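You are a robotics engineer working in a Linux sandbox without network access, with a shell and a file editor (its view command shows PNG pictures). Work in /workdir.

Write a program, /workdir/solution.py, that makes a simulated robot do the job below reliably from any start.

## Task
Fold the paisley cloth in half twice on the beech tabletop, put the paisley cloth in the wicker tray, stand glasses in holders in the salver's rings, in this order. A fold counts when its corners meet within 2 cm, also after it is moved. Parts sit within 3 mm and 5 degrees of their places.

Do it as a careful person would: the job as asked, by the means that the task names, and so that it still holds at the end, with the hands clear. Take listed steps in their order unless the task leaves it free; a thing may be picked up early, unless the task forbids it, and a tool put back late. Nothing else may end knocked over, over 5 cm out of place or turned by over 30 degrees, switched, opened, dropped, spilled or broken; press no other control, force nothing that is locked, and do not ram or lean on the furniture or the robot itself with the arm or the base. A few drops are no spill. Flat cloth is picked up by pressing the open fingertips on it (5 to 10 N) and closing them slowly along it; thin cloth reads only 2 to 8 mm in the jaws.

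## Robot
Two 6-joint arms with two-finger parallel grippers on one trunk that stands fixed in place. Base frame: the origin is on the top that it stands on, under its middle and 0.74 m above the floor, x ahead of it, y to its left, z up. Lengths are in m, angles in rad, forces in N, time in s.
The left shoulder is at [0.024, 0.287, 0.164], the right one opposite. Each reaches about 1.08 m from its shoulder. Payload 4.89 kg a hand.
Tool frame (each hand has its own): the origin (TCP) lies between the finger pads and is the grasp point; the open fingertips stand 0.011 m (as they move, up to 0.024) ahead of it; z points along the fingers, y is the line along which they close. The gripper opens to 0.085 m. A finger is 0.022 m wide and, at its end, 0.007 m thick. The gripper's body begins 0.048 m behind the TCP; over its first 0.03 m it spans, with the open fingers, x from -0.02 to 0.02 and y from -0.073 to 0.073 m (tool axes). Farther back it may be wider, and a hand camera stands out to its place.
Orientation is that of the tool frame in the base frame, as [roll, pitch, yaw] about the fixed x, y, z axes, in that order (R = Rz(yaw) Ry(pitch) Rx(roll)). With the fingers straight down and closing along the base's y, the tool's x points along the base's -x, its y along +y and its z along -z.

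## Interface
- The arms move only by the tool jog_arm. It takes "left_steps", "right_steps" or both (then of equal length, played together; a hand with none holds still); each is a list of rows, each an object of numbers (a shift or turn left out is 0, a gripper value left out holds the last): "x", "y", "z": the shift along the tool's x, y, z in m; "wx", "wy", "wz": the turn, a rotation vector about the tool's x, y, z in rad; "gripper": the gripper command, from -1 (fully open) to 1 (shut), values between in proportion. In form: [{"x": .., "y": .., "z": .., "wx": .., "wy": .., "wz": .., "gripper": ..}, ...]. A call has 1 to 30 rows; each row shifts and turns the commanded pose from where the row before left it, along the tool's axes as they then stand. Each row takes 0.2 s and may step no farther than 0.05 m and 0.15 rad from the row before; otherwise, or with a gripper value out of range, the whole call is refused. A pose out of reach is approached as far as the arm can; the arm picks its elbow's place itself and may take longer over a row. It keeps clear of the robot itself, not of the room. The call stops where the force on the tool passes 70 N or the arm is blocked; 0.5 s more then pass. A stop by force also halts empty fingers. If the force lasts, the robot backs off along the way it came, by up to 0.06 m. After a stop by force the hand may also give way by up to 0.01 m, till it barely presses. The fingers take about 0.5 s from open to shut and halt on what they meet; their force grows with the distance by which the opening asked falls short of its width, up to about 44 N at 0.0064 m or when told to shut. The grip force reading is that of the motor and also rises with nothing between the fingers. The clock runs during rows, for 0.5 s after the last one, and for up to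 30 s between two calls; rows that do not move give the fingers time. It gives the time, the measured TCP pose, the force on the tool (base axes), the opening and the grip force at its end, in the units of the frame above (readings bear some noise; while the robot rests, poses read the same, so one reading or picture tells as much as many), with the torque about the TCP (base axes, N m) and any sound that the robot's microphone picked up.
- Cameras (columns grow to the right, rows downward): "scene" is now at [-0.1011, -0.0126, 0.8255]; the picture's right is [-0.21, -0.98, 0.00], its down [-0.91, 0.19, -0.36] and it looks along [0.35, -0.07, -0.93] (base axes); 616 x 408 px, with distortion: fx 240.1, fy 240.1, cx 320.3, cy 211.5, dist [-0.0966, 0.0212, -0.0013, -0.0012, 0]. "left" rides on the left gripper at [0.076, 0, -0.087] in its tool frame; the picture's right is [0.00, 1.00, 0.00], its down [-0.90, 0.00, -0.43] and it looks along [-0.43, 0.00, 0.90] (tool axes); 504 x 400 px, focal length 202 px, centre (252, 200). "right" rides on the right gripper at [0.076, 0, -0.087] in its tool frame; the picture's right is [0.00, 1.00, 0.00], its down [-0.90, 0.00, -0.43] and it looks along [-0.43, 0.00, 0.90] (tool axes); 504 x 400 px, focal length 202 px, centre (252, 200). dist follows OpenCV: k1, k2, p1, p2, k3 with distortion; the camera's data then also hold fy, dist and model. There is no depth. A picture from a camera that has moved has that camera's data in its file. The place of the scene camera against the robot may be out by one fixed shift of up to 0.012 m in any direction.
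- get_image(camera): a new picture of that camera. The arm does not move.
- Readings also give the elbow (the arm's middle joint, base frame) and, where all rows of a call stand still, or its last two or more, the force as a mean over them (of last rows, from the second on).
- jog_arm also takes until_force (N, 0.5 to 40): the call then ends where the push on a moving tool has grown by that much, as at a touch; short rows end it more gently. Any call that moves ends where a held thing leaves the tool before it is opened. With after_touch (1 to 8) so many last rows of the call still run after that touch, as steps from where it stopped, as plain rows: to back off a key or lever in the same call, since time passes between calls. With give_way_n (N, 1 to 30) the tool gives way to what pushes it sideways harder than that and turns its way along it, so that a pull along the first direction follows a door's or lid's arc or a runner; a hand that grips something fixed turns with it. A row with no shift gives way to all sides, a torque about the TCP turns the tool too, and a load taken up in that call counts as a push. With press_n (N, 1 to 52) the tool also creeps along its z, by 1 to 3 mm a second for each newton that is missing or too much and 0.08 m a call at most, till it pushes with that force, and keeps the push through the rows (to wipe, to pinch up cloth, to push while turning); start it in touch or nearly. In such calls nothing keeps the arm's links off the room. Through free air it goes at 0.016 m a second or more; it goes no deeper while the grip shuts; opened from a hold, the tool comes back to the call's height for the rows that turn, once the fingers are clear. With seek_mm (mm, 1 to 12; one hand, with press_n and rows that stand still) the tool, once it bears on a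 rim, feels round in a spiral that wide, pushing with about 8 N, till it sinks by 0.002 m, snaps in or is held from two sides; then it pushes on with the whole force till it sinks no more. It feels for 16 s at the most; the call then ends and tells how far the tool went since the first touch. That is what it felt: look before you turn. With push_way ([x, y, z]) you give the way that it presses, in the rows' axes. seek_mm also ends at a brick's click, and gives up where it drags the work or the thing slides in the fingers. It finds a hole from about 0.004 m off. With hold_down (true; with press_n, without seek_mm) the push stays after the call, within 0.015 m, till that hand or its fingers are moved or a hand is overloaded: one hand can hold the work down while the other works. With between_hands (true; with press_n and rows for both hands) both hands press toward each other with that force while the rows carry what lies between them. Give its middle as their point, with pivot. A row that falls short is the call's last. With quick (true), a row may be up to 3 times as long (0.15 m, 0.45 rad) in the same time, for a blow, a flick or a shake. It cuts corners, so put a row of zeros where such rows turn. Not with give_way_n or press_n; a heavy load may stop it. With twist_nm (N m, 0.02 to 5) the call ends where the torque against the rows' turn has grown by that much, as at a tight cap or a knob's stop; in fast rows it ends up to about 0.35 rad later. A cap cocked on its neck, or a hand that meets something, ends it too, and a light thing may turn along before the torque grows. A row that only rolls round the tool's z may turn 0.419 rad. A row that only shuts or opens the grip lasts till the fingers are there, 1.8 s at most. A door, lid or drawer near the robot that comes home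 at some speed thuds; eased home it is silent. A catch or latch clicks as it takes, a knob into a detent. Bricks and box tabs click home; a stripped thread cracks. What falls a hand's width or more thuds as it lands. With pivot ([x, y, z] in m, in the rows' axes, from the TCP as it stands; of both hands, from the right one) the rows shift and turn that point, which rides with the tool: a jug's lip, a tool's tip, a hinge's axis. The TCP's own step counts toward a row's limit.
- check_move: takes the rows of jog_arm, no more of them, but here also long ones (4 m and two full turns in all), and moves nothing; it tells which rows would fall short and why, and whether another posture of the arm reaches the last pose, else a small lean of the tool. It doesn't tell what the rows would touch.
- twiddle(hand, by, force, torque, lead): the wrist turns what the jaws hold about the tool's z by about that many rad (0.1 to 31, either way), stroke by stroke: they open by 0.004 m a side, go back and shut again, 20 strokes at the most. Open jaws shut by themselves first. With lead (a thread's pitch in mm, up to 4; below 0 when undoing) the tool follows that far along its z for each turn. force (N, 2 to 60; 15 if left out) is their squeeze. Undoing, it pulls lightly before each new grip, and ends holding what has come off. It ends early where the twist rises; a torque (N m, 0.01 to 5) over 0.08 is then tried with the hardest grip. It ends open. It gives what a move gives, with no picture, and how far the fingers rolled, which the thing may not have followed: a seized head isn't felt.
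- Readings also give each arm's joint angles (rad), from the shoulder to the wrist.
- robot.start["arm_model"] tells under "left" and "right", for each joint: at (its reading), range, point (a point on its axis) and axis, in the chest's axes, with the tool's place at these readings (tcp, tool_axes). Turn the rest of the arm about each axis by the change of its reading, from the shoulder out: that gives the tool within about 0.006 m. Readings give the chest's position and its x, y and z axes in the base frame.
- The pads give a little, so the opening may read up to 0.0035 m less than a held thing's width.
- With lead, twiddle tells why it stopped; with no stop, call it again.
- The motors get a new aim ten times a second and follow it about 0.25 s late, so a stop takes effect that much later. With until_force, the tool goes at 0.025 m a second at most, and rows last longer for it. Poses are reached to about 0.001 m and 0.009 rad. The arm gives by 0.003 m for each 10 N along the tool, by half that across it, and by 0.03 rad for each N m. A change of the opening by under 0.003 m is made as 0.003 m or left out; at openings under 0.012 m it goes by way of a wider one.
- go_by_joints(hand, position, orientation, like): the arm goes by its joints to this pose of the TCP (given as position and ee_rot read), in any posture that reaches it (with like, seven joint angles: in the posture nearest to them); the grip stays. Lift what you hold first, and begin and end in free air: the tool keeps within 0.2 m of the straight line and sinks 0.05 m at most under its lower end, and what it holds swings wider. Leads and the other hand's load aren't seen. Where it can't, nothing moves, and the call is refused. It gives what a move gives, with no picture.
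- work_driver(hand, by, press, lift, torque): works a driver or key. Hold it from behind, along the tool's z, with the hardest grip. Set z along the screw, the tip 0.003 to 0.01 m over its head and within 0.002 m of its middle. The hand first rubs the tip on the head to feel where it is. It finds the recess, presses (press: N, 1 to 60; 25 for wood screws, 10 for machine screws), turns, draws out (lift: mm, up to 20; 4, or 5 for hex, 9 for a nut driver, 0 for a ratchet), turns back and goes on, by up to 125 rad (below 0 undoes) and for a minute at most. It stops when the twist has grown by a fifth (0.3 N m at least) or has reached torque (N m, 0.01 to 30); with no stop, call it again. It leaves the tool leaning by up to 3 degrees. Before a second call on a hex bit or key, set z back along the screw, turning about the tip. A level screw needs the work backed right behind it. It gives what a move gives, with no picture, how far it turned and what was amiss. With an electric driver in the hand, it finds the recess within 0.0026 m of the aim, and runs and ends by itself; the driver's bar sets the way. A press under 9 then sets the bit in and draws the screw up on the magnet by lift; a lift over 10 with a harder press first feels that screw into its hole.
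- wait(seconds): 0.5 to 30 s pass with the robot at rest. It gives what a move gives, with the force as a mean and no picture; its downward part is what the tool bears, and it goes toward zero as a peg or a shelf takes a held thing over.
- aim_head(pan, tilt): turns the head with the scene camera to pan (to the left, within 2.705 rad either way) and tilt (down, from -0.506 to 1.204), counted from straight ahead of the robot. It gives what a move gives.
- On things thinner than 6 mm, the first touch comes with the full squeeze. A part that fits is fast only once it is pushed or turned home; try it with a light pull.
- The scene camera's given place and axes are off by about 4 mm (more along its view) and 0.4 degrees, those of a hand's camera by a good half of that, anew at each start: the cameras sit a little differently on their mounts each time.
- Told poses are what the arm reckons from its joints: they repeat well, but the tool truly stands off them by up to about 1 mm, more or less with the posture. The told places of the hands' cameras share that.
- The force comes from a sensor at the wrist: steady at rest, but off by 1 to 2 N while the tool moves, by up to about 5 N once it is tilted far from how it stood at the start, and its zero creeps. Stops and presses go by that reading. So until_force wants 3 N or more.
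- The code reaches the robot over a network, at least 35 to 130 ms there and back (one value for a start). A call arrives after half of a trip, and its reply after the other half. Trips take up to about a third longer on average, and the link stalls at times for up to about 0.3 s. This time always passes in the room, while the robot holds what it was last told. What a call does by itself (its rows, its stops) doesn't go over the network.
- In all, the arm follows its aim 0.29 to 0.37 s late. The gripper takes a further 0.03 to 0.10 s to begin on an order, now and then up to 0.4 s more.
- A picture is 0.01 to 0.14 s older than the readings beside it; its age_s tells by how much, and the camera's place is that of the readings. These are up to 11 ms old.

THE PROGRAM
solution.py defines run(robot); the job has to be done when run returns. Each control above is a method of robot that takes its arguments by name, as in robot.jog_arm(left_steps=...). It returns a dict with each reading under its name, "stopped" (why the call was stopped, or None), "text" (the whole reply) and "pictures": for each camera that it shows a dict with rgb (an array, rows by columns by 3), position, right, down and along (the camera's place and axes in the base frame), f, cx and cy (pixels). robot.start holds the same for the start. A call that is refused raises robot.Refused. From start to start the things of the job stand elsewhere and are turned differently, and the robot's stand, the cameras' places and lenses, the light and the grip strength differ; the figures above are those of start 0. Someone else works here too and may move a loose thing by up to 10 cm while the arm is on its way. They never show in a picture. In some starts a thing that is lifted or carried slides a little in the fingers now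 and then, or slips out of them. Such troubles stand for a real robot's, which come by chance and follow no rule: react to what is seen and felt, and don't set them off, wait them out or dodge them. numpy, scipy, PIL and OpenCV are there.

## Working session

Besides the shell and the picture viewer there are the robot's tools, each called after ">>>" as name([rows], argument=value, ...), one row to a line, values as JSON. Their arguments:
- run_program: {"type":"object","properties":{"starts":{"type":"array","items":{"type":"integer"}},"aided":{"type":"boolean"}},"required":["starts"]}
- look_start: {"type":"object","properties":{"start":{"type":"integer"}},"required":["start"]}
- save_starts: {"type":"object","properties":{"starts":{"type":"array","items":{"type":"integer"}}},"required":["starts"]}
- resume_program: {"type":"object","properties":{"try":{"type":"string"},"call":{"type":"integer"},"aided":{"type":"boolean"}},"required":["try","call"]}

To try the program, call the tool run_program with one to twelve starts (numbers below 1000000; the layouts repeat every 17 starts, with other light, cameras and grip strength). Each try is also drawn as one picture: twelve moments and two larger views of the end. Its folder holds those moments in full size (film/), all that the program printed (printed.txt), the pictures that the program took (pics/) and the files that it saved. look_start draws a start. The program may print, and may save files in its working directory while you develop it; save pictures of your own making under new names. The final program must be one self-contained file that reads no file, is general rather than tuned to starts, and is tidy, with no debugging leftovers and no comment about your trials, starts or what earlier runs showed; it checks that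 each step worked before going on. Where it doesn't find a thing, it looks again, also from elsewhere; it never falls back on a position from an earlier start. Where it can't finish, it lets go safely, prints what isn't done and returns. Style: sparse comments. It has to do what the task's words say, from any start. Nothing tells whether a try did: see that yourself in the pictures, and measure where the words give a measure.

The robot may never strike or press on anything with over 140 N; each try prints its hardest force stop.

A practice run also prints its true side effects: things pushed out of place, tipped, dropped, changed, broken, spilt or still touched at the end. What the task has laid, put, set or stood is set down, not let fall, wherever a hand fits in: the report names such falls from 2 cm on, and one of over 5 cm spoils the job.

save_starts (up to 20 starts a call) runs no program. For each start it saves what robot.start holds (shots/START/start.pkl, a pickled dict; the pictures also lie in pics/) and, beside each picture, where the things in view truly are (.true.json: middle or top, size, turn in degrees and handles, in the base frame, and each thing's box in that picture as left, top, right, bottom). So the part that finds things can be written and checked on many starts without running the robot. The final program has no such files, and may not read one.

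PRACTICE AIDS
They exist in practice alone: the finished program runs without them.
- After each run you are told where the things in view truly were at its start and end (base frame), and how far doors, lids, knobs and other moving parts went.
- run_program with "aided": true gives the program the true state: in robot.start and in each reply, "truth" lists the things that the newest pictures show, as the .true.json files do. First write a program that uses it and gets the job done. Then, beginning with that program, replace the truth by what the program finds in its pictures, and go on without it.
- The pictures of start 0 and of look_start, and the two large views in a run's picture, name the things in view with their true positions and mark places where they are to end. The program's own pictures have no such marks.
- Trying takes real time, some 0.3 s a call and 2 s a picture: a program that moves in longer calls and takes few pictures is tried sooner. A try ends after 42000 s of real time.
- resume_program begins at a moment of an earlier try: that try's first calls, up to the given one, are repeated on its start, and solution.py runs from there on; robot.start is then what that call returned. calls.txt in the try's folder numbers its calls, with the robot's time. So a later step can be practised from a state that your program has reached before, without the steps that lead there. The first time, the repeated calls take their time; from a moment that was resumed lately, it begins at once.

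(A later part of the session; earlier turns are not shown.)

```bash
cd /workdir; cat dev/p2_rig.py; cat dev/p5_run.py; cat dev/wrap.py; cat dev/x3.py
```

```text
# ---------------------------------------------------------------- motion

@dataclass
class Pose:
    tcp: np.ndarray
    axes: np.ndarray
    opening: float = None

    @property
    def tip(self):
        return self.tcp + fingertip(0) * self.axes[:, 2]

    def moved(self, by, opening=None):
        return Pose(self.tcp + by, self.axes, opening)


def by_tip(tip, axes, opening=None):
    return Pose(tip - fingertip(0) * axes[:, 2], axes, opening)


def by_finger(tip, axes, opening, other):
    """The pose that has one fingertip at tip and the second finger toward other."""
    across = axes[:, 1] * np.sign(axes[:, 1] @ other)
    return Pose(tip + opening / 2 * across - fingertip(opening) * axes[:, 2], axes, opening)


def jaws(opening):
    return {'gripper': float(np.clip(1 - 2 * opening / WIDE_OPEN, -1, 1))}


class Rig:
    """The robot, moved by poses in the base frame."""

    def __init__(self, robot):
        self.robot, self.state = robot, robot.start
        self.base = {hand: flat(robot.start['arm_model'][hand]['point'][0]) for hand in SIDE}
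        self.shift = {hand: np.zeros(3) for hand in SIDE}
        self.shut = dict.fromkeys(SIDE, False)

    def pose(self, hand):
        axes = Rotation.from_euler('xyz', self.state[f'{hand}_ee_rot']).as_matrix()
        return Pose(np.array(self.state[f'{hand}_position']), axes)

    def opening(self, hand):
        return self.state[f'{hand}_grip_width']

    def look(self, camera, masked=True):
        picture = self.robot.get_image(camera=camera)['pictures'][camera]
        if camera not in SIDE:
            return View(picture)
        pose = self.pose(camera)
        return View(picture, self.shift[camera], (pose.tcp, pose.axes, self.opening(camera)) if masked else None)

    def rows(self, ways, step, angle):
        """Rows through the way points, and for each row the way point that it leads to."""
        here, rows, leads = [self.pose(hand) for hand in ways], {hand: [] for hand in ways}, []
        for index, goals in enumerate(zip(*ways.values())):
            legs = [(goal.tcp - pose.tcp, Rotation.from_matrix(pose.axes.T @ goal.axes).as_rotvec())
                    for pose, goal in zip(here, goals)]
            count = 1 + int(max(max(np.linalg.norm(run) / step, np.linalg.norm(spin) / angle) for run, spin in legs))
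            for steps, pose, goal, (run, spin) in zip(rows.values(), here, goals, legs):
                for k in range(count):
                    row = np.r_[run @ pose.axes @ Rotation.from_rotvec(spin * k / count).as_matrix(), spin] / count
                    steps.append(dict(zip(('x', 'y', 'z', 'wx', 'wy', 'wz'), row.tolist())))
                    steps[-1].update({} if goal.opening is None else jaws(goal.opening))
            here, leads = goals, leads + [index] * count
        return rows, leads

    def play(self, rows, **options):
        """Runs rows; gives the reason of a stop and the row in which it came."""
        for first in range(0, len(next(iter(rows.values()))), 30):
            part = {hand: steps[first:first + 30] for hand, steps in rows.items()}
            self.state = self.robot.jog_arm(**{f'{hand}_steps': steps for hand, steps in part.items()}, **options)
            stop = self.state['stopped']
            row = re.search(r'row (\d+)', stop or '')
            done = int(row[1]) if row else 30
            for hand, steps in part.items():
                self.shut[hand] = [self.shut[hand], *(step['gripper'] == 1 for step in steps[:done] if 'gripper' in step)][-1]
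            if stop:
                return stop, first + done - 1
        return None, None

    def follow(self, ways, step=0.045, **options):
        """Goes through way points; tells whether a touch that was asked for ended the move."""
        for _ in range(4):
            rows, leads = self.rows(ways, step, 0.14)
            stop, row = self.play(rows, **options)
            if not stop or 'left the tool' not in stop or any(self.shut[hand] for hand in ways):
                break
            ways = {hand: way[leads[min(row, len(leads) - 1)]:] for hand, way in ways.items()}
        if stop and 'until_force' in options and 'as much as was asked' in stop:
            return True
        if stop:
            raise Trouble(f'a move was stopped: {stop}')
        if 'press_n' not in options and max(np.linalg.norm(self.pose(hand).tcp - way[-1].tcp) for hand, way in ways.items()) > 0.008:
            raise Trouble('an arm fell short of its goal')
        return False

    def move(self, hand, *poses, **options):
        return self.follow({hand: poses}, **options)

    def grip(self, hands, openings, **options):
        stop, _ = self.play({hand: [jaws(opening) for opening in openings] for hand in hands}, **options)
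        if stop and 'left the tool' not in stop:
            raise Trouble(f'the fingers were stopped: {stop}')

    def reaches(self, ways):
        rows = {f'{hand}_steps': steps for hand, steps in self.rows(ways, 0.3, 1.0)[0].items()}
        try:
            return 'every row is in reach' in self.robot.check_move(**rows)['text']
        except self.robot.Refused:
            return False

    def arm_heading(self, hand, bearing, radius):
        return bearing + SIDE[hand] * np.arcsin(min(WRIST_OFFSET / radius, 1))

    def route(self, hand, goal, height=TRAVEL_HEIGHT, start=None, count=None):
        """Way points up, round the arm's base and down, with the wrist's roll kept inside its range."""
        def polar(pose):
            arm, tilt = flat(pose.tcp) - self.base[hand], Rotation.from_matrix(swing(-Z, pose.axes[:, 2]))
            bearing, radius = heading(arm), np.linalg.norm(arm)
            roll = heading(tilt.inv().apply(pose.axes[:, 0])) - self.arm_heading(hand, bearing, radius)
            return np.r_[bearing, radius, max(pose.tcp[2], height), roll % (2 * np.pi), tilt.as_rotvec()]

        def pose_at(bearing, radius, z, roll, *tilt):
            axes = Rotation.from_rotvec(tilt).as_matrix() @ down(roll + self.arm_heading(hand, bearing, radius))
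            return Pose(self.base[hand] + radius * toward(bearing) + z * Z, axes)
        a, b = polar(start or self.pose(hand)), polar(goal)
        count = count or 1 + int(max(abs(b[0] - a[0]) / 0.4, abs(b[3] - a[3]) / 0.95))
        way = [pose_at(*point) for point in np.linspace(a, b, count + 1)]
        way[-1].opening = goal.opening
        return way + [goal]

    def travel(self, goals):
        self.follow({hand: self.route(hand, goal, count=6 if len(goals) > 1 else None) for hand, goal in goals.items()})

    def park(self, *hands):
        places = {hand: self.base[hand] + 0.36 * toward(PARK_BEARING[hand]) + 0.3 * Z for hand in hands}
        self.travel({hand: Pose(places[hand], down(PARK_BEARING[hand] + np.pi), WIDE_OPEN) for hand in hands})

    def look_down(self, hand, point, height, yaw, back=0.0):
        """A picture from above a point, with the camera toward yaw and set back that way, as nearly as the arm can."""
        point, choices = flat(point), grid([0, 0.4, -0.4, 0.9, -0.9, 1.6, -1.6, np.pi], [0, 0.06], [0, 0.22, 0.45])
        for swerve, rise, lean in sorted(choices, key=lambda choice: abs(choice) @ [1, 15, 3]):
            spin, axes = turn(np.cross(point - self.base[hand], Z), lean), down(yaw + swerve)
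            goal = Pose(point + spin @ ((height + rise) * Z - axes @ (CAMERA - back * X)), spin @ axes, WIDE_OPEN)
            way = self.route(hand, goal)
            if goal.tcp[2] > 0.11 and self.reaches({hand: way}):
                self.move(hand, *way, goal)
                return self.look(hand)
        raise Trouble(f'the {hand} hand cannot get a view of the place')

    def calibrate(self, hand, middle):
        """Learns how the hand's camera sits from three views of the flat cloth."""
        bearing = heading(middle - self.base[hand])
        for _ in range(3):
            self.shift[hand] = np.zeros(3)
            views = [self.look_down(hand, middle + aside * toward(bearing + roll + np.pi / 2), 0.26, bearing + roll)
                     for roll, aside in ((np.pi, 0.1), (np.pi / 2, 0), (-np.pi / 2, 0))]
            shift, agreement = camera_shift(views, middle)
            if agreement > 0.95:
                self.shift[hand] = shift
                return

    def let_go(self, hand):
        """Lowers what the hand holds until it rests, frees it and rises, as far as each of these goes."""
        width = self.opening(hand)
        with suppress(Trouble):
            if self.shut[hand] and width > CLOTH_HELD:
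                pose = self.pose(hand)
                self.move(hand, pose.moved(min(0.016 - pose.tip[2], 0) * Z), until_force=4)
        with suppress(Trouble):
            self.grip([hand], [width + 0.016] * 3)
            pose = self.pose(hand)
            self.move(hand, pose.moved(max(TRAVEL_HEIGHT - pose.tcp[2], 0) * Z), step=0.03)


def overviews(rig, hand):
    """Ever more laborious ways to see the table."""
    yield [rig.look('scene')]
    for spot in (WORK_MIDDLE + 0.2 * toward(angle) for angle in np.radians([0, -100, 100])):
        try:
            yield [rig.look_down(hand, spot, 0.5, yaw) for yaw in (np.pi, np.pi / 2)]
        except Trouble:
            continue


def locate(rig, hand, thing, guess=None, avoid=()):
    """The pose of the cloth, tray or salver, confirmed from near by."""
    def guesses():
        if guess is not None:
            yield guess
        for views in overviews(rig, hand):
            poses = search(views, thing.outline, WORK_MIDDLE, 0.55, 8)
            yield from [pose for pose in poses if all(apart(pose[:3], other[:3]) > 0.2 for other in avoid)][:2]
    for rough in guesses():
        yaws = heading(rough[:3] - rig.base[hand]) + np.radians([200, 130])
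        try:
            views = [rig.look_down(hand, rough[:3], thing.height, yaw, 0.17 * thing.height) for yaw in yaws]
        except Trouble:
            continue
        pose = thing.near(views, rough)
        if pose is not None:
            return pose
    raise Trouble(f'the {thing.name} was not found')


# ---------------------------------------------------------------- the job

def do_job(rig, steps):
    rig.park('left', 'right')
    cloth = locate(rig, 'left', THE_CLOTH)
    rig.calibrate('left', cloth[:3])
    tray = locate(rig, 'left', THE_TRAY, avoid=[cloth])
    salver = locate(rig, 'left', THE_SALVER, avoid=[cloth, tray])
    bench = survey(rig, salver, salver[:3] + 0.12 * unit(flat(-salver[:3])))
    bench = clear_cloth(rig, bench, cloth)
    rig.park('left')
    fold_and_stow(rig, cloth, tray)
    steps.pop(0)
    bench = survey(rig, bench.salver, work_middle(bench))
    persist(rig, bench, lambda bench, failures: next_move(rig, bench, failures), 24)
    steps.pop(0)
    rig.park('left')


def run(robot):
    rig = Rig(robot)
    steps = ['folding the cloth and laying it in the tray', 'standing the glasses in the rings']
    try:
        do_job(rig, steps)
    except Trouble as trouble:
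        print(f'Stopped: {trouble}. Not done: {"; ".join(steps) or "nothing"}.')
        for hand in SIDE:
            rig.let_go(hand)


# ================================================================ dev logging
import pickle, sys, time, traceback
np.set_printoptions(suppress=True, precision=4, linewidth=200)
LOG = []
def _stack():
    f, out = sys._getframe(2), []
    while f and f.f_code.co_name != 'run':
        out.append(f'{f.f_code.co_name}:{f.f_lineno}'); f = f.f_back
    return out
class Spy:
    def __init__(s, robot): s._r, s.n, s.checks = robot, 0, 0
    def __getattr__(s, k):
        a = getattr(s._r, k)
        if k in ('start', 'Refused'): return a
        def call(**kw):
            r = a(**kw); s.n += 1
            if k == 'check_move': s.checks += 1; LOG.append(dict(n=s.n, k=k, stack=_stack(), text=r['text'][:300])); return r
            LOG.append(dict(n=s.n, k=k, stack=_stack(), kw={a: b for a, b in kw.items() if 'steps' not in a}, shift=dict(RIG[0].shift),
                            **{a: b for a, b in r.items() if a not in ('pictures', 'text')}, text=r['text'] if r.get('stopped') else ''))
            return r
        return call
RIG = []
def _trace(name):
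    f = globals()[name]
    def g(*a, **k):
        t = time.process_time()
        try: r = f(*a, **k)
        except Trouble as e: LOG.append(dict(k='trouble', name=name, text=str(e))); raise
        o = r
        if name == 'survey': o = (r.salver, [dict(vars(c), views=None) for c in r.cups])
        elif name == 'plan_grasp': o = r and [vars(p) for p in r]
        elif name == 'clamp_overhang': o = vars(r[0])
        elif name == 'lay_way': o = [vars(p) for p in r]
        elif name == 'free_seats': o = [vars(p) for p in r]
        elif hasattr(r, '__dataclass_fields__'): o = dict(vars(r), views=None)
        LOG.append(dict(k='ret', name=name, out=o, cpu=time.process_time()-t, stack=_stack()))
        return r
    globals()[name] = g
for _n in ('locate camera_shift table_edge find_table top_corner outer_corner skew press pinch_near_corners first_fold clamp_overhang clamp_place second_fold stow lay_way '
           'survey plan_grasp look_again salver_stands check_seat fit_held lower_into transfer free_seats').split(): _trace(_n)
_near = Level.near
def _near2(s, views, rough):
    r = _near(s, views, rough)
    LOG.append(dict(k='ret', name='near', what=s.name, out=r, score=None if r is None else float(s.score(views, r[None])[0]), stack=_stack())); return r
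Level.near = _near2
_init = Rig.__init__
def _init2(s, robot): _init(s, robot); RIG.append(s)
Rig.__init__ = _init2
_run = run
def run(robot):
    spy = Spy(robot)
    try: _run(spy)
    except Exception: print(traceback.format_exc()[-900:])
    finally: pickle.dump(LOG, open('log.pkl', 'wb'))
    print('calls', spy.n, 'checks', spy.checks, 't', RIG[0].state['time'])

_key = {0:0.5408,1:0.5545,2:0.6435,3:0.6349,4:0.5612,5:0.5485,6:0.5448,7:0.558,8:0.537,9:0.555,10:0.5659,11:0.543,12:0.6051,13:0.5303,14:0.6206,15:0.5313,16:0.5606}
def which(rig): return min(_key, key=lambda k: abs(_key[k] - rig.robot.start['left_position'][0]))
_job, _unroll = do_job, unroll
FLOOR = [(0.085, 0.245, 50), (0.085, 0.19, 50), (0.04, 0.14, 45), (-0.02, 0.075, 36), (-0.07, 0.02, 28)]
# inset, floor path, mis-landing (u, v)
VAR = {1: (.06, 0, (-.018, 0)), 3: (.06, 1, 0), 5: (.06, 0, 0), 6: (.075, 0, (.014, 0)), 7: (.06, 0, 0), 9: (.045, 0, 0),
       13: (.06, 0, 0), 14: (.075, 1, 0), 15: (.045, 1, 0), 16: (.06, 1, (0, .014))}
def unroll(rig, hands, ahead):
    off = VAR.get(which(rig), (0, 0, 0))[2]
    if off and not DONE:
        DONE.append(1)
        rig.follow({hand: [rig.pose(hand).moved((off[0] * ahead * (hand == 'left' or off[0] < 0)) + off[1] * np.cross(Z, ahead))] for hand in hands})
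    _unroll(rig, hands, ahead)
DONE = []
def do_job(rig, steps):
    global STOW_INSET, LAY_DOWN
    k = which(rig)
    if k not in VAR:
        globals()['fold_and_stow'] = lambda *a: None
        return _job(rig, steps)
    STOW_INSET = VAR[k][0]
    if VAR[k][1]: LAY_DOWN = FLOOR
    rig.park('left', 'right')
    cloth = locate(rig, 'left', THE_CLOTH)
    rig.calibrate('left', cloth[:3])
    tray = locate(rig, 'left', THE_TRAY, avoid=[cloth])
    rig.park('left')
    fold_and_stow(rig, cloth, tray)
```

```bash
cd /workdir; cat dev/p3_cloth.py
```

```text
# ---------------------------------------------------------------- the cloth

@dataclass
class Table:
    """The table's edge on the right hand's side: u runs along it away from the robot, v into the table."""
    u: np.ndarray
    v: np.ndarray
    edge: float

    def point(self, along, overhang):
        return along * self.u + (self.edge - overhang) * self.v


@dataclass
class Strip:
    """The cloth after one fold: by hand its top corners, those below them and the border's widths; its right end's outline."""
    tops: dict
    bottoms: dict
    rims: dict
    outline: np.ndarray


def level_axes(pose, ahead, turns=4):
    """Of the axes of a level thing, the one nearest to ahead, and the one to its left."""
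    u = extreme(toward(pose[3] + np.arange(turns) * 2 * np.pi / turns), ahead)
    return u, np.cross(Z, u)


def find_table(rig, cloth):
    u, v = level_axes(cloth, cloth[:3], 2)
    for reach in (0.0, 0.06, -0.06):
        start = cloth[:3] - CLOTH[1] / 2 * v + reach * u
        views = [rig.look_down('right', start + inside * v, 0.24, heading(v)) for inside in (0.04, -0.03)]
        point, outward, contrast = table_edge(views, start, -v)
        if contrast > 0.2:
            return Table(np.cross(Z, outward), -outward, -point @ outward)
    raise Trouble("the table's edge was not found")


def top_corner(field, u, outward, rim):
    """The corner of the top layer."""
    return extreme(field, u + outward) + rim @ [u, outward]


def outer_corner(border, u, outward):
    """The corner of the smallest box round all layers."""
    near = border[apart(border, extreme(border, u + outward)) < 0.075]
    return (near @ u).max() * u + (near @ outward).max() * outward


def skew(border, u, outward):
    """How much the outward side of the cloth gains along u."""
    stations = (border @ u).max() - np.arange(0.02, 0.14, 0.01)
    slices = [border[abs(border @ u - station) < 0.006] for station in stations]
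    side = np.array([extreme(points, outward) for points in slices if len(points)])
    return np.arctan(np.polyfit(side @ u, side @ outward, 1)[0]) if len(side) > 5 else 0.0


def bear(rig, hands, force, rows):
    """Creeps down until every hand is felt to press."""
    for _ in range(5):
        rig.follow({hand: [rig.pose(hand)] * rows for hand in hands}, press_n=force)
        if min(rig.state[f'{hand}_force'][2] for hand in hands) > 0.65 * force:
            return


def press(rig, grips):
    """Sets open fingertips on the cloth; gives the height at which each hand's came to rest."""
    poses = {hand: Pose(spot + 0.014 * Z - fingertip(opening) * axes[:, 2], axes, opening)
             for hand, (spot, axes, opening) in grips.items()}
    rig.travel({hand: pose.moved(0.05 * Z, pose.opening) for hand, pose in poses.items()})
    rig.follow({hand: [pose] for hand, pose in poses.items()})
    bear(rig, poses, PRESS, 8)
    return {hand: rig.pose(hand).tcp[2] - fingertip(pose.opening) for hand, pose in poses.items()}


def lift_off(rig, hands):
    rig.follow({hand: [rig.pose(hand).moved(0.07 * Z)] for hand in hands})


def holds_cloth(rig, hand):
    return rig.shut[hand] and CLOTH_HELD < rig.opening(hand) < 0.014


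def pinch(rig, hands):
    """Closes pressed fingers slowly; those that catch nothing open and rise."""
    rig.grip(hands, [*np.linspace(PINCH_OPEN - 0.005, 0, 9), 0], press_n=PRESS)
    missed = [hand for hand in hands if not holds_cloth(rig, hand)]
    if missed:
        rig.follow({hand: [rig.pose(hand).moved(0.005 * Z, 0.02), rig.pose(hand).moved(0.05 * Z)] for hand in missed})
    return missed


def drag(rig, grips, pivot, goal, angle):
    """Slides and turns the cloth under pressed fingertips, so that pivot comes to goal."""
    press(rig, grips)
    ways = {}
    for hand, (spot, axes, _) in grips.items():
        start = rig.pose(hand).tcp + pivot - spot
        ways[hand] = [Pose(start + slid * (goal - pivot) + spin @ (spot - pivot), spin @ axes)
                      for slid, spin in ((0.3, turn(Z, angle / 2)), (0.7, turn(Z, angle)), (1, turn(Z, angle)))]
    rig.follow(ways, step=0.015, press_n=DRAG_PRESS)
    lift_off(rig, grips)


def arc(start, end, axes, hinge, angle, parts):
    """Poses that carry a gripped edge over a fold."""
    rise = 0.41 * apart(start, end) * Z
    return [by_tip(start + (end - start) * s + rise * np.sin(np.pi * s), turn(hinge, angle * s) @ axes) for s in parts]


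def pinch_near_corners(rig, cloth):
    """Pinches up both near corners; gives the cloth's axes and the widths of its border at each."""
    u, v = level_axes(cloth, cloth[:3], 2)
    corners = {hand: cloth[:3] - CLOTH[0] / 2 * u + side * CLOTH[1] / 2 * v for hand, side in SIDE.items()}
    free, rims = list(SIDE), {}
    for _ in range(8):
        axes = {hand: turn(v, -0.04) @ down(heading(SIDE[hand] * v)) for hand in free}
        rig.travel({hand: Pose(corners[hand] - SIDE[hand] * 0.04 * v + 0.15 * Z, axes[hand], PINCH_OPEN) for hand in free})
        grips, strayed = {}, 0
        for hand in free:
            outward = SIDE[hand] * v
            border, field = cloth_print(rig.look(hand), corners[hand], 0.16)
            corner = extreme(border, outward - u)
            strayed, corners[hand] = max(strayed, apart(corner, corners[hand])), corner
            edge = extreme(border[abs((corner - border) @ outward - PINCH_SIDE) < 0.011], -u)
            grips[hand] = (corner + ((edge - corner) @ u + PINCH_DEPTH) * u - PINCH_SIDE * outward, axes[hand], PINCH_OPEN)
            rims[hand] = np.clip((corner - extreme(field, outward - u)) @ np.c_[-u, outward], BORDER - 0.01, BORDER + 0.01)
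        if strayed > 0.025:
            v = unit(corners['left'] - corners['right'])
            u = np.cross(v, Z)
        elif max(press(rig, grips).values()) > 0.004 and len(free) == 2:
            lift_off(rig, free)
            drag(rig, {hand: (spot + 0.2 * u - SIDE[hand] * 0.03 * v, down(heading(SIDE[hand] * v)), 0.07)
                       for hand, (spot, _, _) in grips.items()}, cloth[:3], cloth[:3] + 0.028 * u, 0)
            corners = {hand: corner + 0.028 * u for hand, corner in corners.items()}
        else:
            free = pinch(rig, free)
        if not free:
            return u, v, rims
    raise Trouble('the corners of the cloth could not be pinched up')


def unroll(rig, hands, ahead):
    """The rear finger pins the cloth while the other opens, so that the pinched pleat falls flat."""
    rig.follow({hand: [by_tip(flat(rig.pose(hand).tip) + 0.007 * Z, rig.pose(hand).axes)] for hand in hands})
    bear(rig, hands, PIN_PRESS, 4)
    poses = {hand: rig.pose(hand) for hand in hands}
    rig.follow({hand: [by_finger(pose.tip, pose.axes, opening, ahead) for opening in np.linspace(0.006, 0.048, 8)]
                for hand, pose in poses.items()}, press_n=PIN_PRESS)
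    lift_off(rig, hands)


def nudge(rig, hand, corner, u, outward, by):
    """Pinches up the top layer near its corner, shifts it and spreads it flat again."""
    press(rig, {hand: (corner - 0.037 * u - 0.025 * outward, down(heading(outward)), PINCH_OPEN)})
    if not pinch(rig, [hand]):
        held = rig.pose(hand)
        rig.move(hand, held.moved(0.015 * Z), held.moved(0.02 * Z + by - 0.012 * u), held.moved(0.004 * Z + by), step=0.015)
        rig.grip([hand], [0, 0, 0, *np.linspace(0.006, PINCH_OPEN, 9), PINCH_OPEN], press_n=PIN_PRESS)
        lift_off(rig, [hand])


def first_fold(rig, cloth):
    """Lays the near edge on the far edge."""
    u, v, rims = pinch_near_corners(rig, cloth)
    held = {hand: rig.pose(hand) for hand in SIDE}
    far = {hand: flat(held[hand].tip) + (CLOTH[0] - 0.035) * u + side * PINCH_SIDE * v for hand, side in SIDE.items()}

    def carry(parts):
        middle = (far['left'] + far['right']) / 2 - PLEAT * u + 0.002 * v + 0.012 * Z
        half = unit(far['left'] - far['right']) * apart(held['left'].tip, held['right'].tip) / 2
        rig.follow({hand: arc(flat(held[hand].tip) + 0.002 * Z, middle + side * half, held[hand].axes, v, PINCH_TILT, parts)
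                    for hand, side in SIDE.items()})
    for parts in (np.r_[1:11, 10] / 16, np.r_[11:17, 16] / 16):
        carry(parts)
        far = {hand: border_corner(rig.look(hand), far[hand], u + side * v) for hand, side in SIDE.items()}
    carry([1])
    unroll(rig, SIDE, u)
    for mends_left in range(3, -1, -1):
        prints = {hand: cloth_print(rig.look_down(hand, far[hand] - 0.03 * u, 0.22, heading(side * v)), far[hand], 0.17)
                  for hand, side in SIDE.items()}
        tops = {hand: top_corner(prints[hand][1], u, side * v, rims[hand]) for hand, side in SIDE.items()}
        worst = max(SIDE, key=lambda hand: apart(tops[hand], far[hand]))
        if apart(tops[worst], far[worst]) < (FOLD_GOOD if mends_left else FOLD_BAD):
            return Strip(tops, far, rims, prints['right'][0])
        if mends_left:
            nudge(rig, worst, tops[worst], u, SIDE[worst] * v, far[worst] - tops[worst])
    raise Trouble('the corners of the first fold do not meet')


def clamp_axes(table, tilt):
    return turn(table.u, tilt) @ down(heading(-table.u))


def under_edge(table, along, opening):
    """The hand from beyond the table, its jaws astride the top and the lower fingertip near the table's side."""
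    return by_finger(table.point(along, 0.005) + (0.002 - 0.48 * opening) * Z, clamp_axes(table, CLAMP_TILT), opening, Z)


def clamp_way(rig, table, along):
    pose = under_edge(table, along, 0.07)
    return rig.route('right', pose.moved(0.08 * Z - 0.1 * table.v, 0.07)) + [pose.moved(-0.08 * table.v), pose]


def clamp_place(rig, table, farthest):
    """How far along the edge the cloth's far side may lie for the right hand to get at it."""
    for along in farthest - np.arange(0, 0.2, 0.015):
        if rig.reaches({'right': clamp_way(rig, table, along - 0.025)}):
            return along
    raise Trouble("the right hand cannot work at the table's edge")


def clamp(rig, table, along):
    """Takes all layers by their faces where they stand over the table's edge; the arm leads the faster fingers."""
    rig.move('right', *clamp_way(rig, table, along))
    stages = [under_edge(table, along, opening) for opening in (0.052, 0.035, 0.018)]
    stages.append(by_tip(table.point(along, 0) + 0.003 * Z, clamp_axes(table, CLAMP_TILT), 0))
    rig.move('right', *(pose for stage in stages for pose in (stage.moved(0), stage.moved(0), stage)), stages[-1], stages[-1])
    if holds_cloth(rig, 'right'):
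        return stages[-1]
    rig.move('right', stages[-1].moved(0, 0.05), stages[-1].moved(0), stages[-1].moved(-0.08 * table.v))
    return None


def clamp_overhang(rig, table, corner, inset):
    """Sees that the right far corner overhangs as it should and clamps near it; gives the hand's pose and the top field."""
    u, v = table.u, table.v
    for slack in (0.004, 0.005, 0.007, 0.007, 0.01, 0.01):
        view = rig.look_down('right', corner - 0.04 * u, 0.23, heading(-u), 0.03)
        border, field = cloth_print(view, corner - 0.05 * u, 0.17)
        corner, askew = outer_corner(border, u, -v), skew(border, u, -v)
        goal = table.point(clamp_place(rig, table, corner @ u), OVERHANG)
        if apart(corner, goal) > slack:
            grip = (corner - 0.075 * u + 0.08 * v, down(heading(-v)), 0.06)
            drag(rig, {'right': grip}, corner, goal, askew * (abs(askew) > 0.06))
            corner = goal
            continue
        pose = clamp(rig, table, corner @ u - inset)
        if pose:
            return pose.moved(0), field
    raise Trouble("the cloth could not be clamped at the table's edge")


def second_fold(rig, table, strip):
    """Slides the strip's right end over the edge, clamps it and lays it on the left end; gives the packet's open corner."""
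    u, v = table.u, table.v
    length = unit(strip.tops['left'] - strip.tops['right'])
    across, angle = np.cross(length, Z), wrap(heading(v) - heading(length))
    gaps = {hand: turn(Z, angle) @ (strip.tops[hand] - strip.bottoms[hand]) for hand in SIDE}
    corner = outer_corner(strip.outline, across, -length)
    goal = table.point(clamp_place(rig, table, corner @ u - 0.05), OVERHANG)
    drag(rig, {hand: (strip.tops[hand] - 0.075 * across - side * 0.085 * length, down(heading(side * length)), 0.07)
               for hand, side in SIDE.items()}, corner, goal, angle)
    rig.park('left')
    pose, field = clamp_overhang(rig, table, goal, 0.047)
    corner = top_corner(field, u, -v, strip.rims['right']) - gaps['right'] / 2
    reach, target = flat(pose.tip) - corner, corner + CLOTH[1] * v

    def carry(parts):
        end = target + (reach @ u + 0.002) * u - (reach @ v + CLAMP_SHORT) * v + 0.017 * Z
        rig.move('right', *arc(pose.tip, end, pose.axes, u, -CLAMP_TILT - np.radians(28), parts))
    carry(np.r_[1:13, 12] / 18)
    field = cloth_print(rig.look('right'), target - 0.02 * (u + v), 0.1)[1]
    target = top_corner(field, u, v, strip.rims['left']) - gaps['left'] / 2
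    carry(np.r_[13:19] / 18)
    pose = rig.pose('right')
    rig.move('right', pose.moved(0, 0.016), pose.moved(0.035 * v + 0.005 * Z), pose.moved(0.05 * v + 0.06 * Z), step=0.02)
    view = rig.look_down('right', target - 0.04 * u, 0.23, heading(-u), 0.03)
    border, field = cloth_print(view, target - 0.06 * (u + v), 0.17)
    if apart(top_corner(field, u, v, strip.rims['right']), target) > FOLD_BAD:
        raise Trouble('the corners of the second fold do not meet')
    return outer_corner(border, u, v)


def lay_way(rig, tray, along):
    """Poses that trail the hanging packet into the tray over its left rim, leaning toward the arm's base where they must."""
    a, b = level_axes(tray, along)
    way = []
    for ahead, height, tilt in LAY_DOWN:
        tip = tray[:3] + (STOW_INSET - CLOTH[0] / 4 - 0.012) * a + ahead * b + height * Z
        out = unit(flat(tip) - rig.base['right'])
        for lean in np.arange(0, 0.5, 0.08):
            pose = by_tip(tip, turn(np.cross(out, Z), lean) @ turn(a, np.radians(tilt)) @ down(heading(-a)))
            if rig.reaches({'right': way + [pose.moved(0.012 * out)]}):
                break
        way.append(pose)
    return way


def stow(rig, table, corner, tray):
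    """Turns the packet's open end over the edge, clamps it there and lays it in the tray while the left hand watches."""
    u, v = table.u, table.v
    half = np.array(CLOTH) / 4
    middle = corner - half @ [u, v]
    goal = table.point(middle @ u - 0.02, OVERHANG - 0.012 - half[1])
    drag(rig, {'right': (middle, down(heading(-v)), 0.05)}, middle, goal, -np.pi)
    pose, _ = clamp_overhang(rig, table, goal + half @ [u, -v], CLOTH[0] / 2 - STOW_INSET)
    for _ in range(2):
        seen = THE_TRAY.near([rig.look_down('left', tray[:3] + 0.24 * v, 0.38, heading(-u), 0.06)], tray)
        if seen is not None:
            tray = seen
            break
        tray = locate(rig, 'left', THE_TRAY, tray, avoid=[goal])
    else:
        rig.park('left')
    rig.move('right', by_tip(pose.tip + 0.06 * Z, clamp_axes(table, np.radians(58))),
             by_tip(pose.tip + 0.24 * Z + 0.08 * v, clamp_axes(table, np.radians(50))), step=0.03)
    for _ in range(3):
        way = lay_way(rig, tray, u)
        rig.move('right', way[0], way[0], step=0.03)
        seen = THE_TRAY.near([rig.look('left')], tray)
        if seen is None or apart(seen[:3], tray[:3]) < 0.01:
            break
        tray = seen
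    rig.move('right', *way[1:], step=0.02)
    pose, (a, b) = rig.pose('right'), level_axes(tray, u)
    rig.move('right', pose.moved(0, 0.022), pose.moved(0.006 * Z - 0.02 * b), pose.moved(0.05 * Z - 0.035 * b),
             pose.moved(0.12 * Z - 0.035 * b - 0.05 * a), step=0.02)
    rig.park('right')
    view = rig.look_down('left', tray[:3], 0.33, heading(-a), 0.05)
    if (abs((cloth_print(view, tray[:3], 0.2)[0] - tray[:3]) @ np.c_[a, b]) > np.array(TRAY[:2]) / 2 + 0.01).any():
        raise Trouble('the cloth does not lie inside the tray')


def fold_and_stow(rig, cloth, tray):
    rig.calibrate('right', cloth[:3])
    table = find_table(rig, cloth)
    stow(rig, table, second_fold(rig, table, first_fold(rig, cloth)), tray)
```

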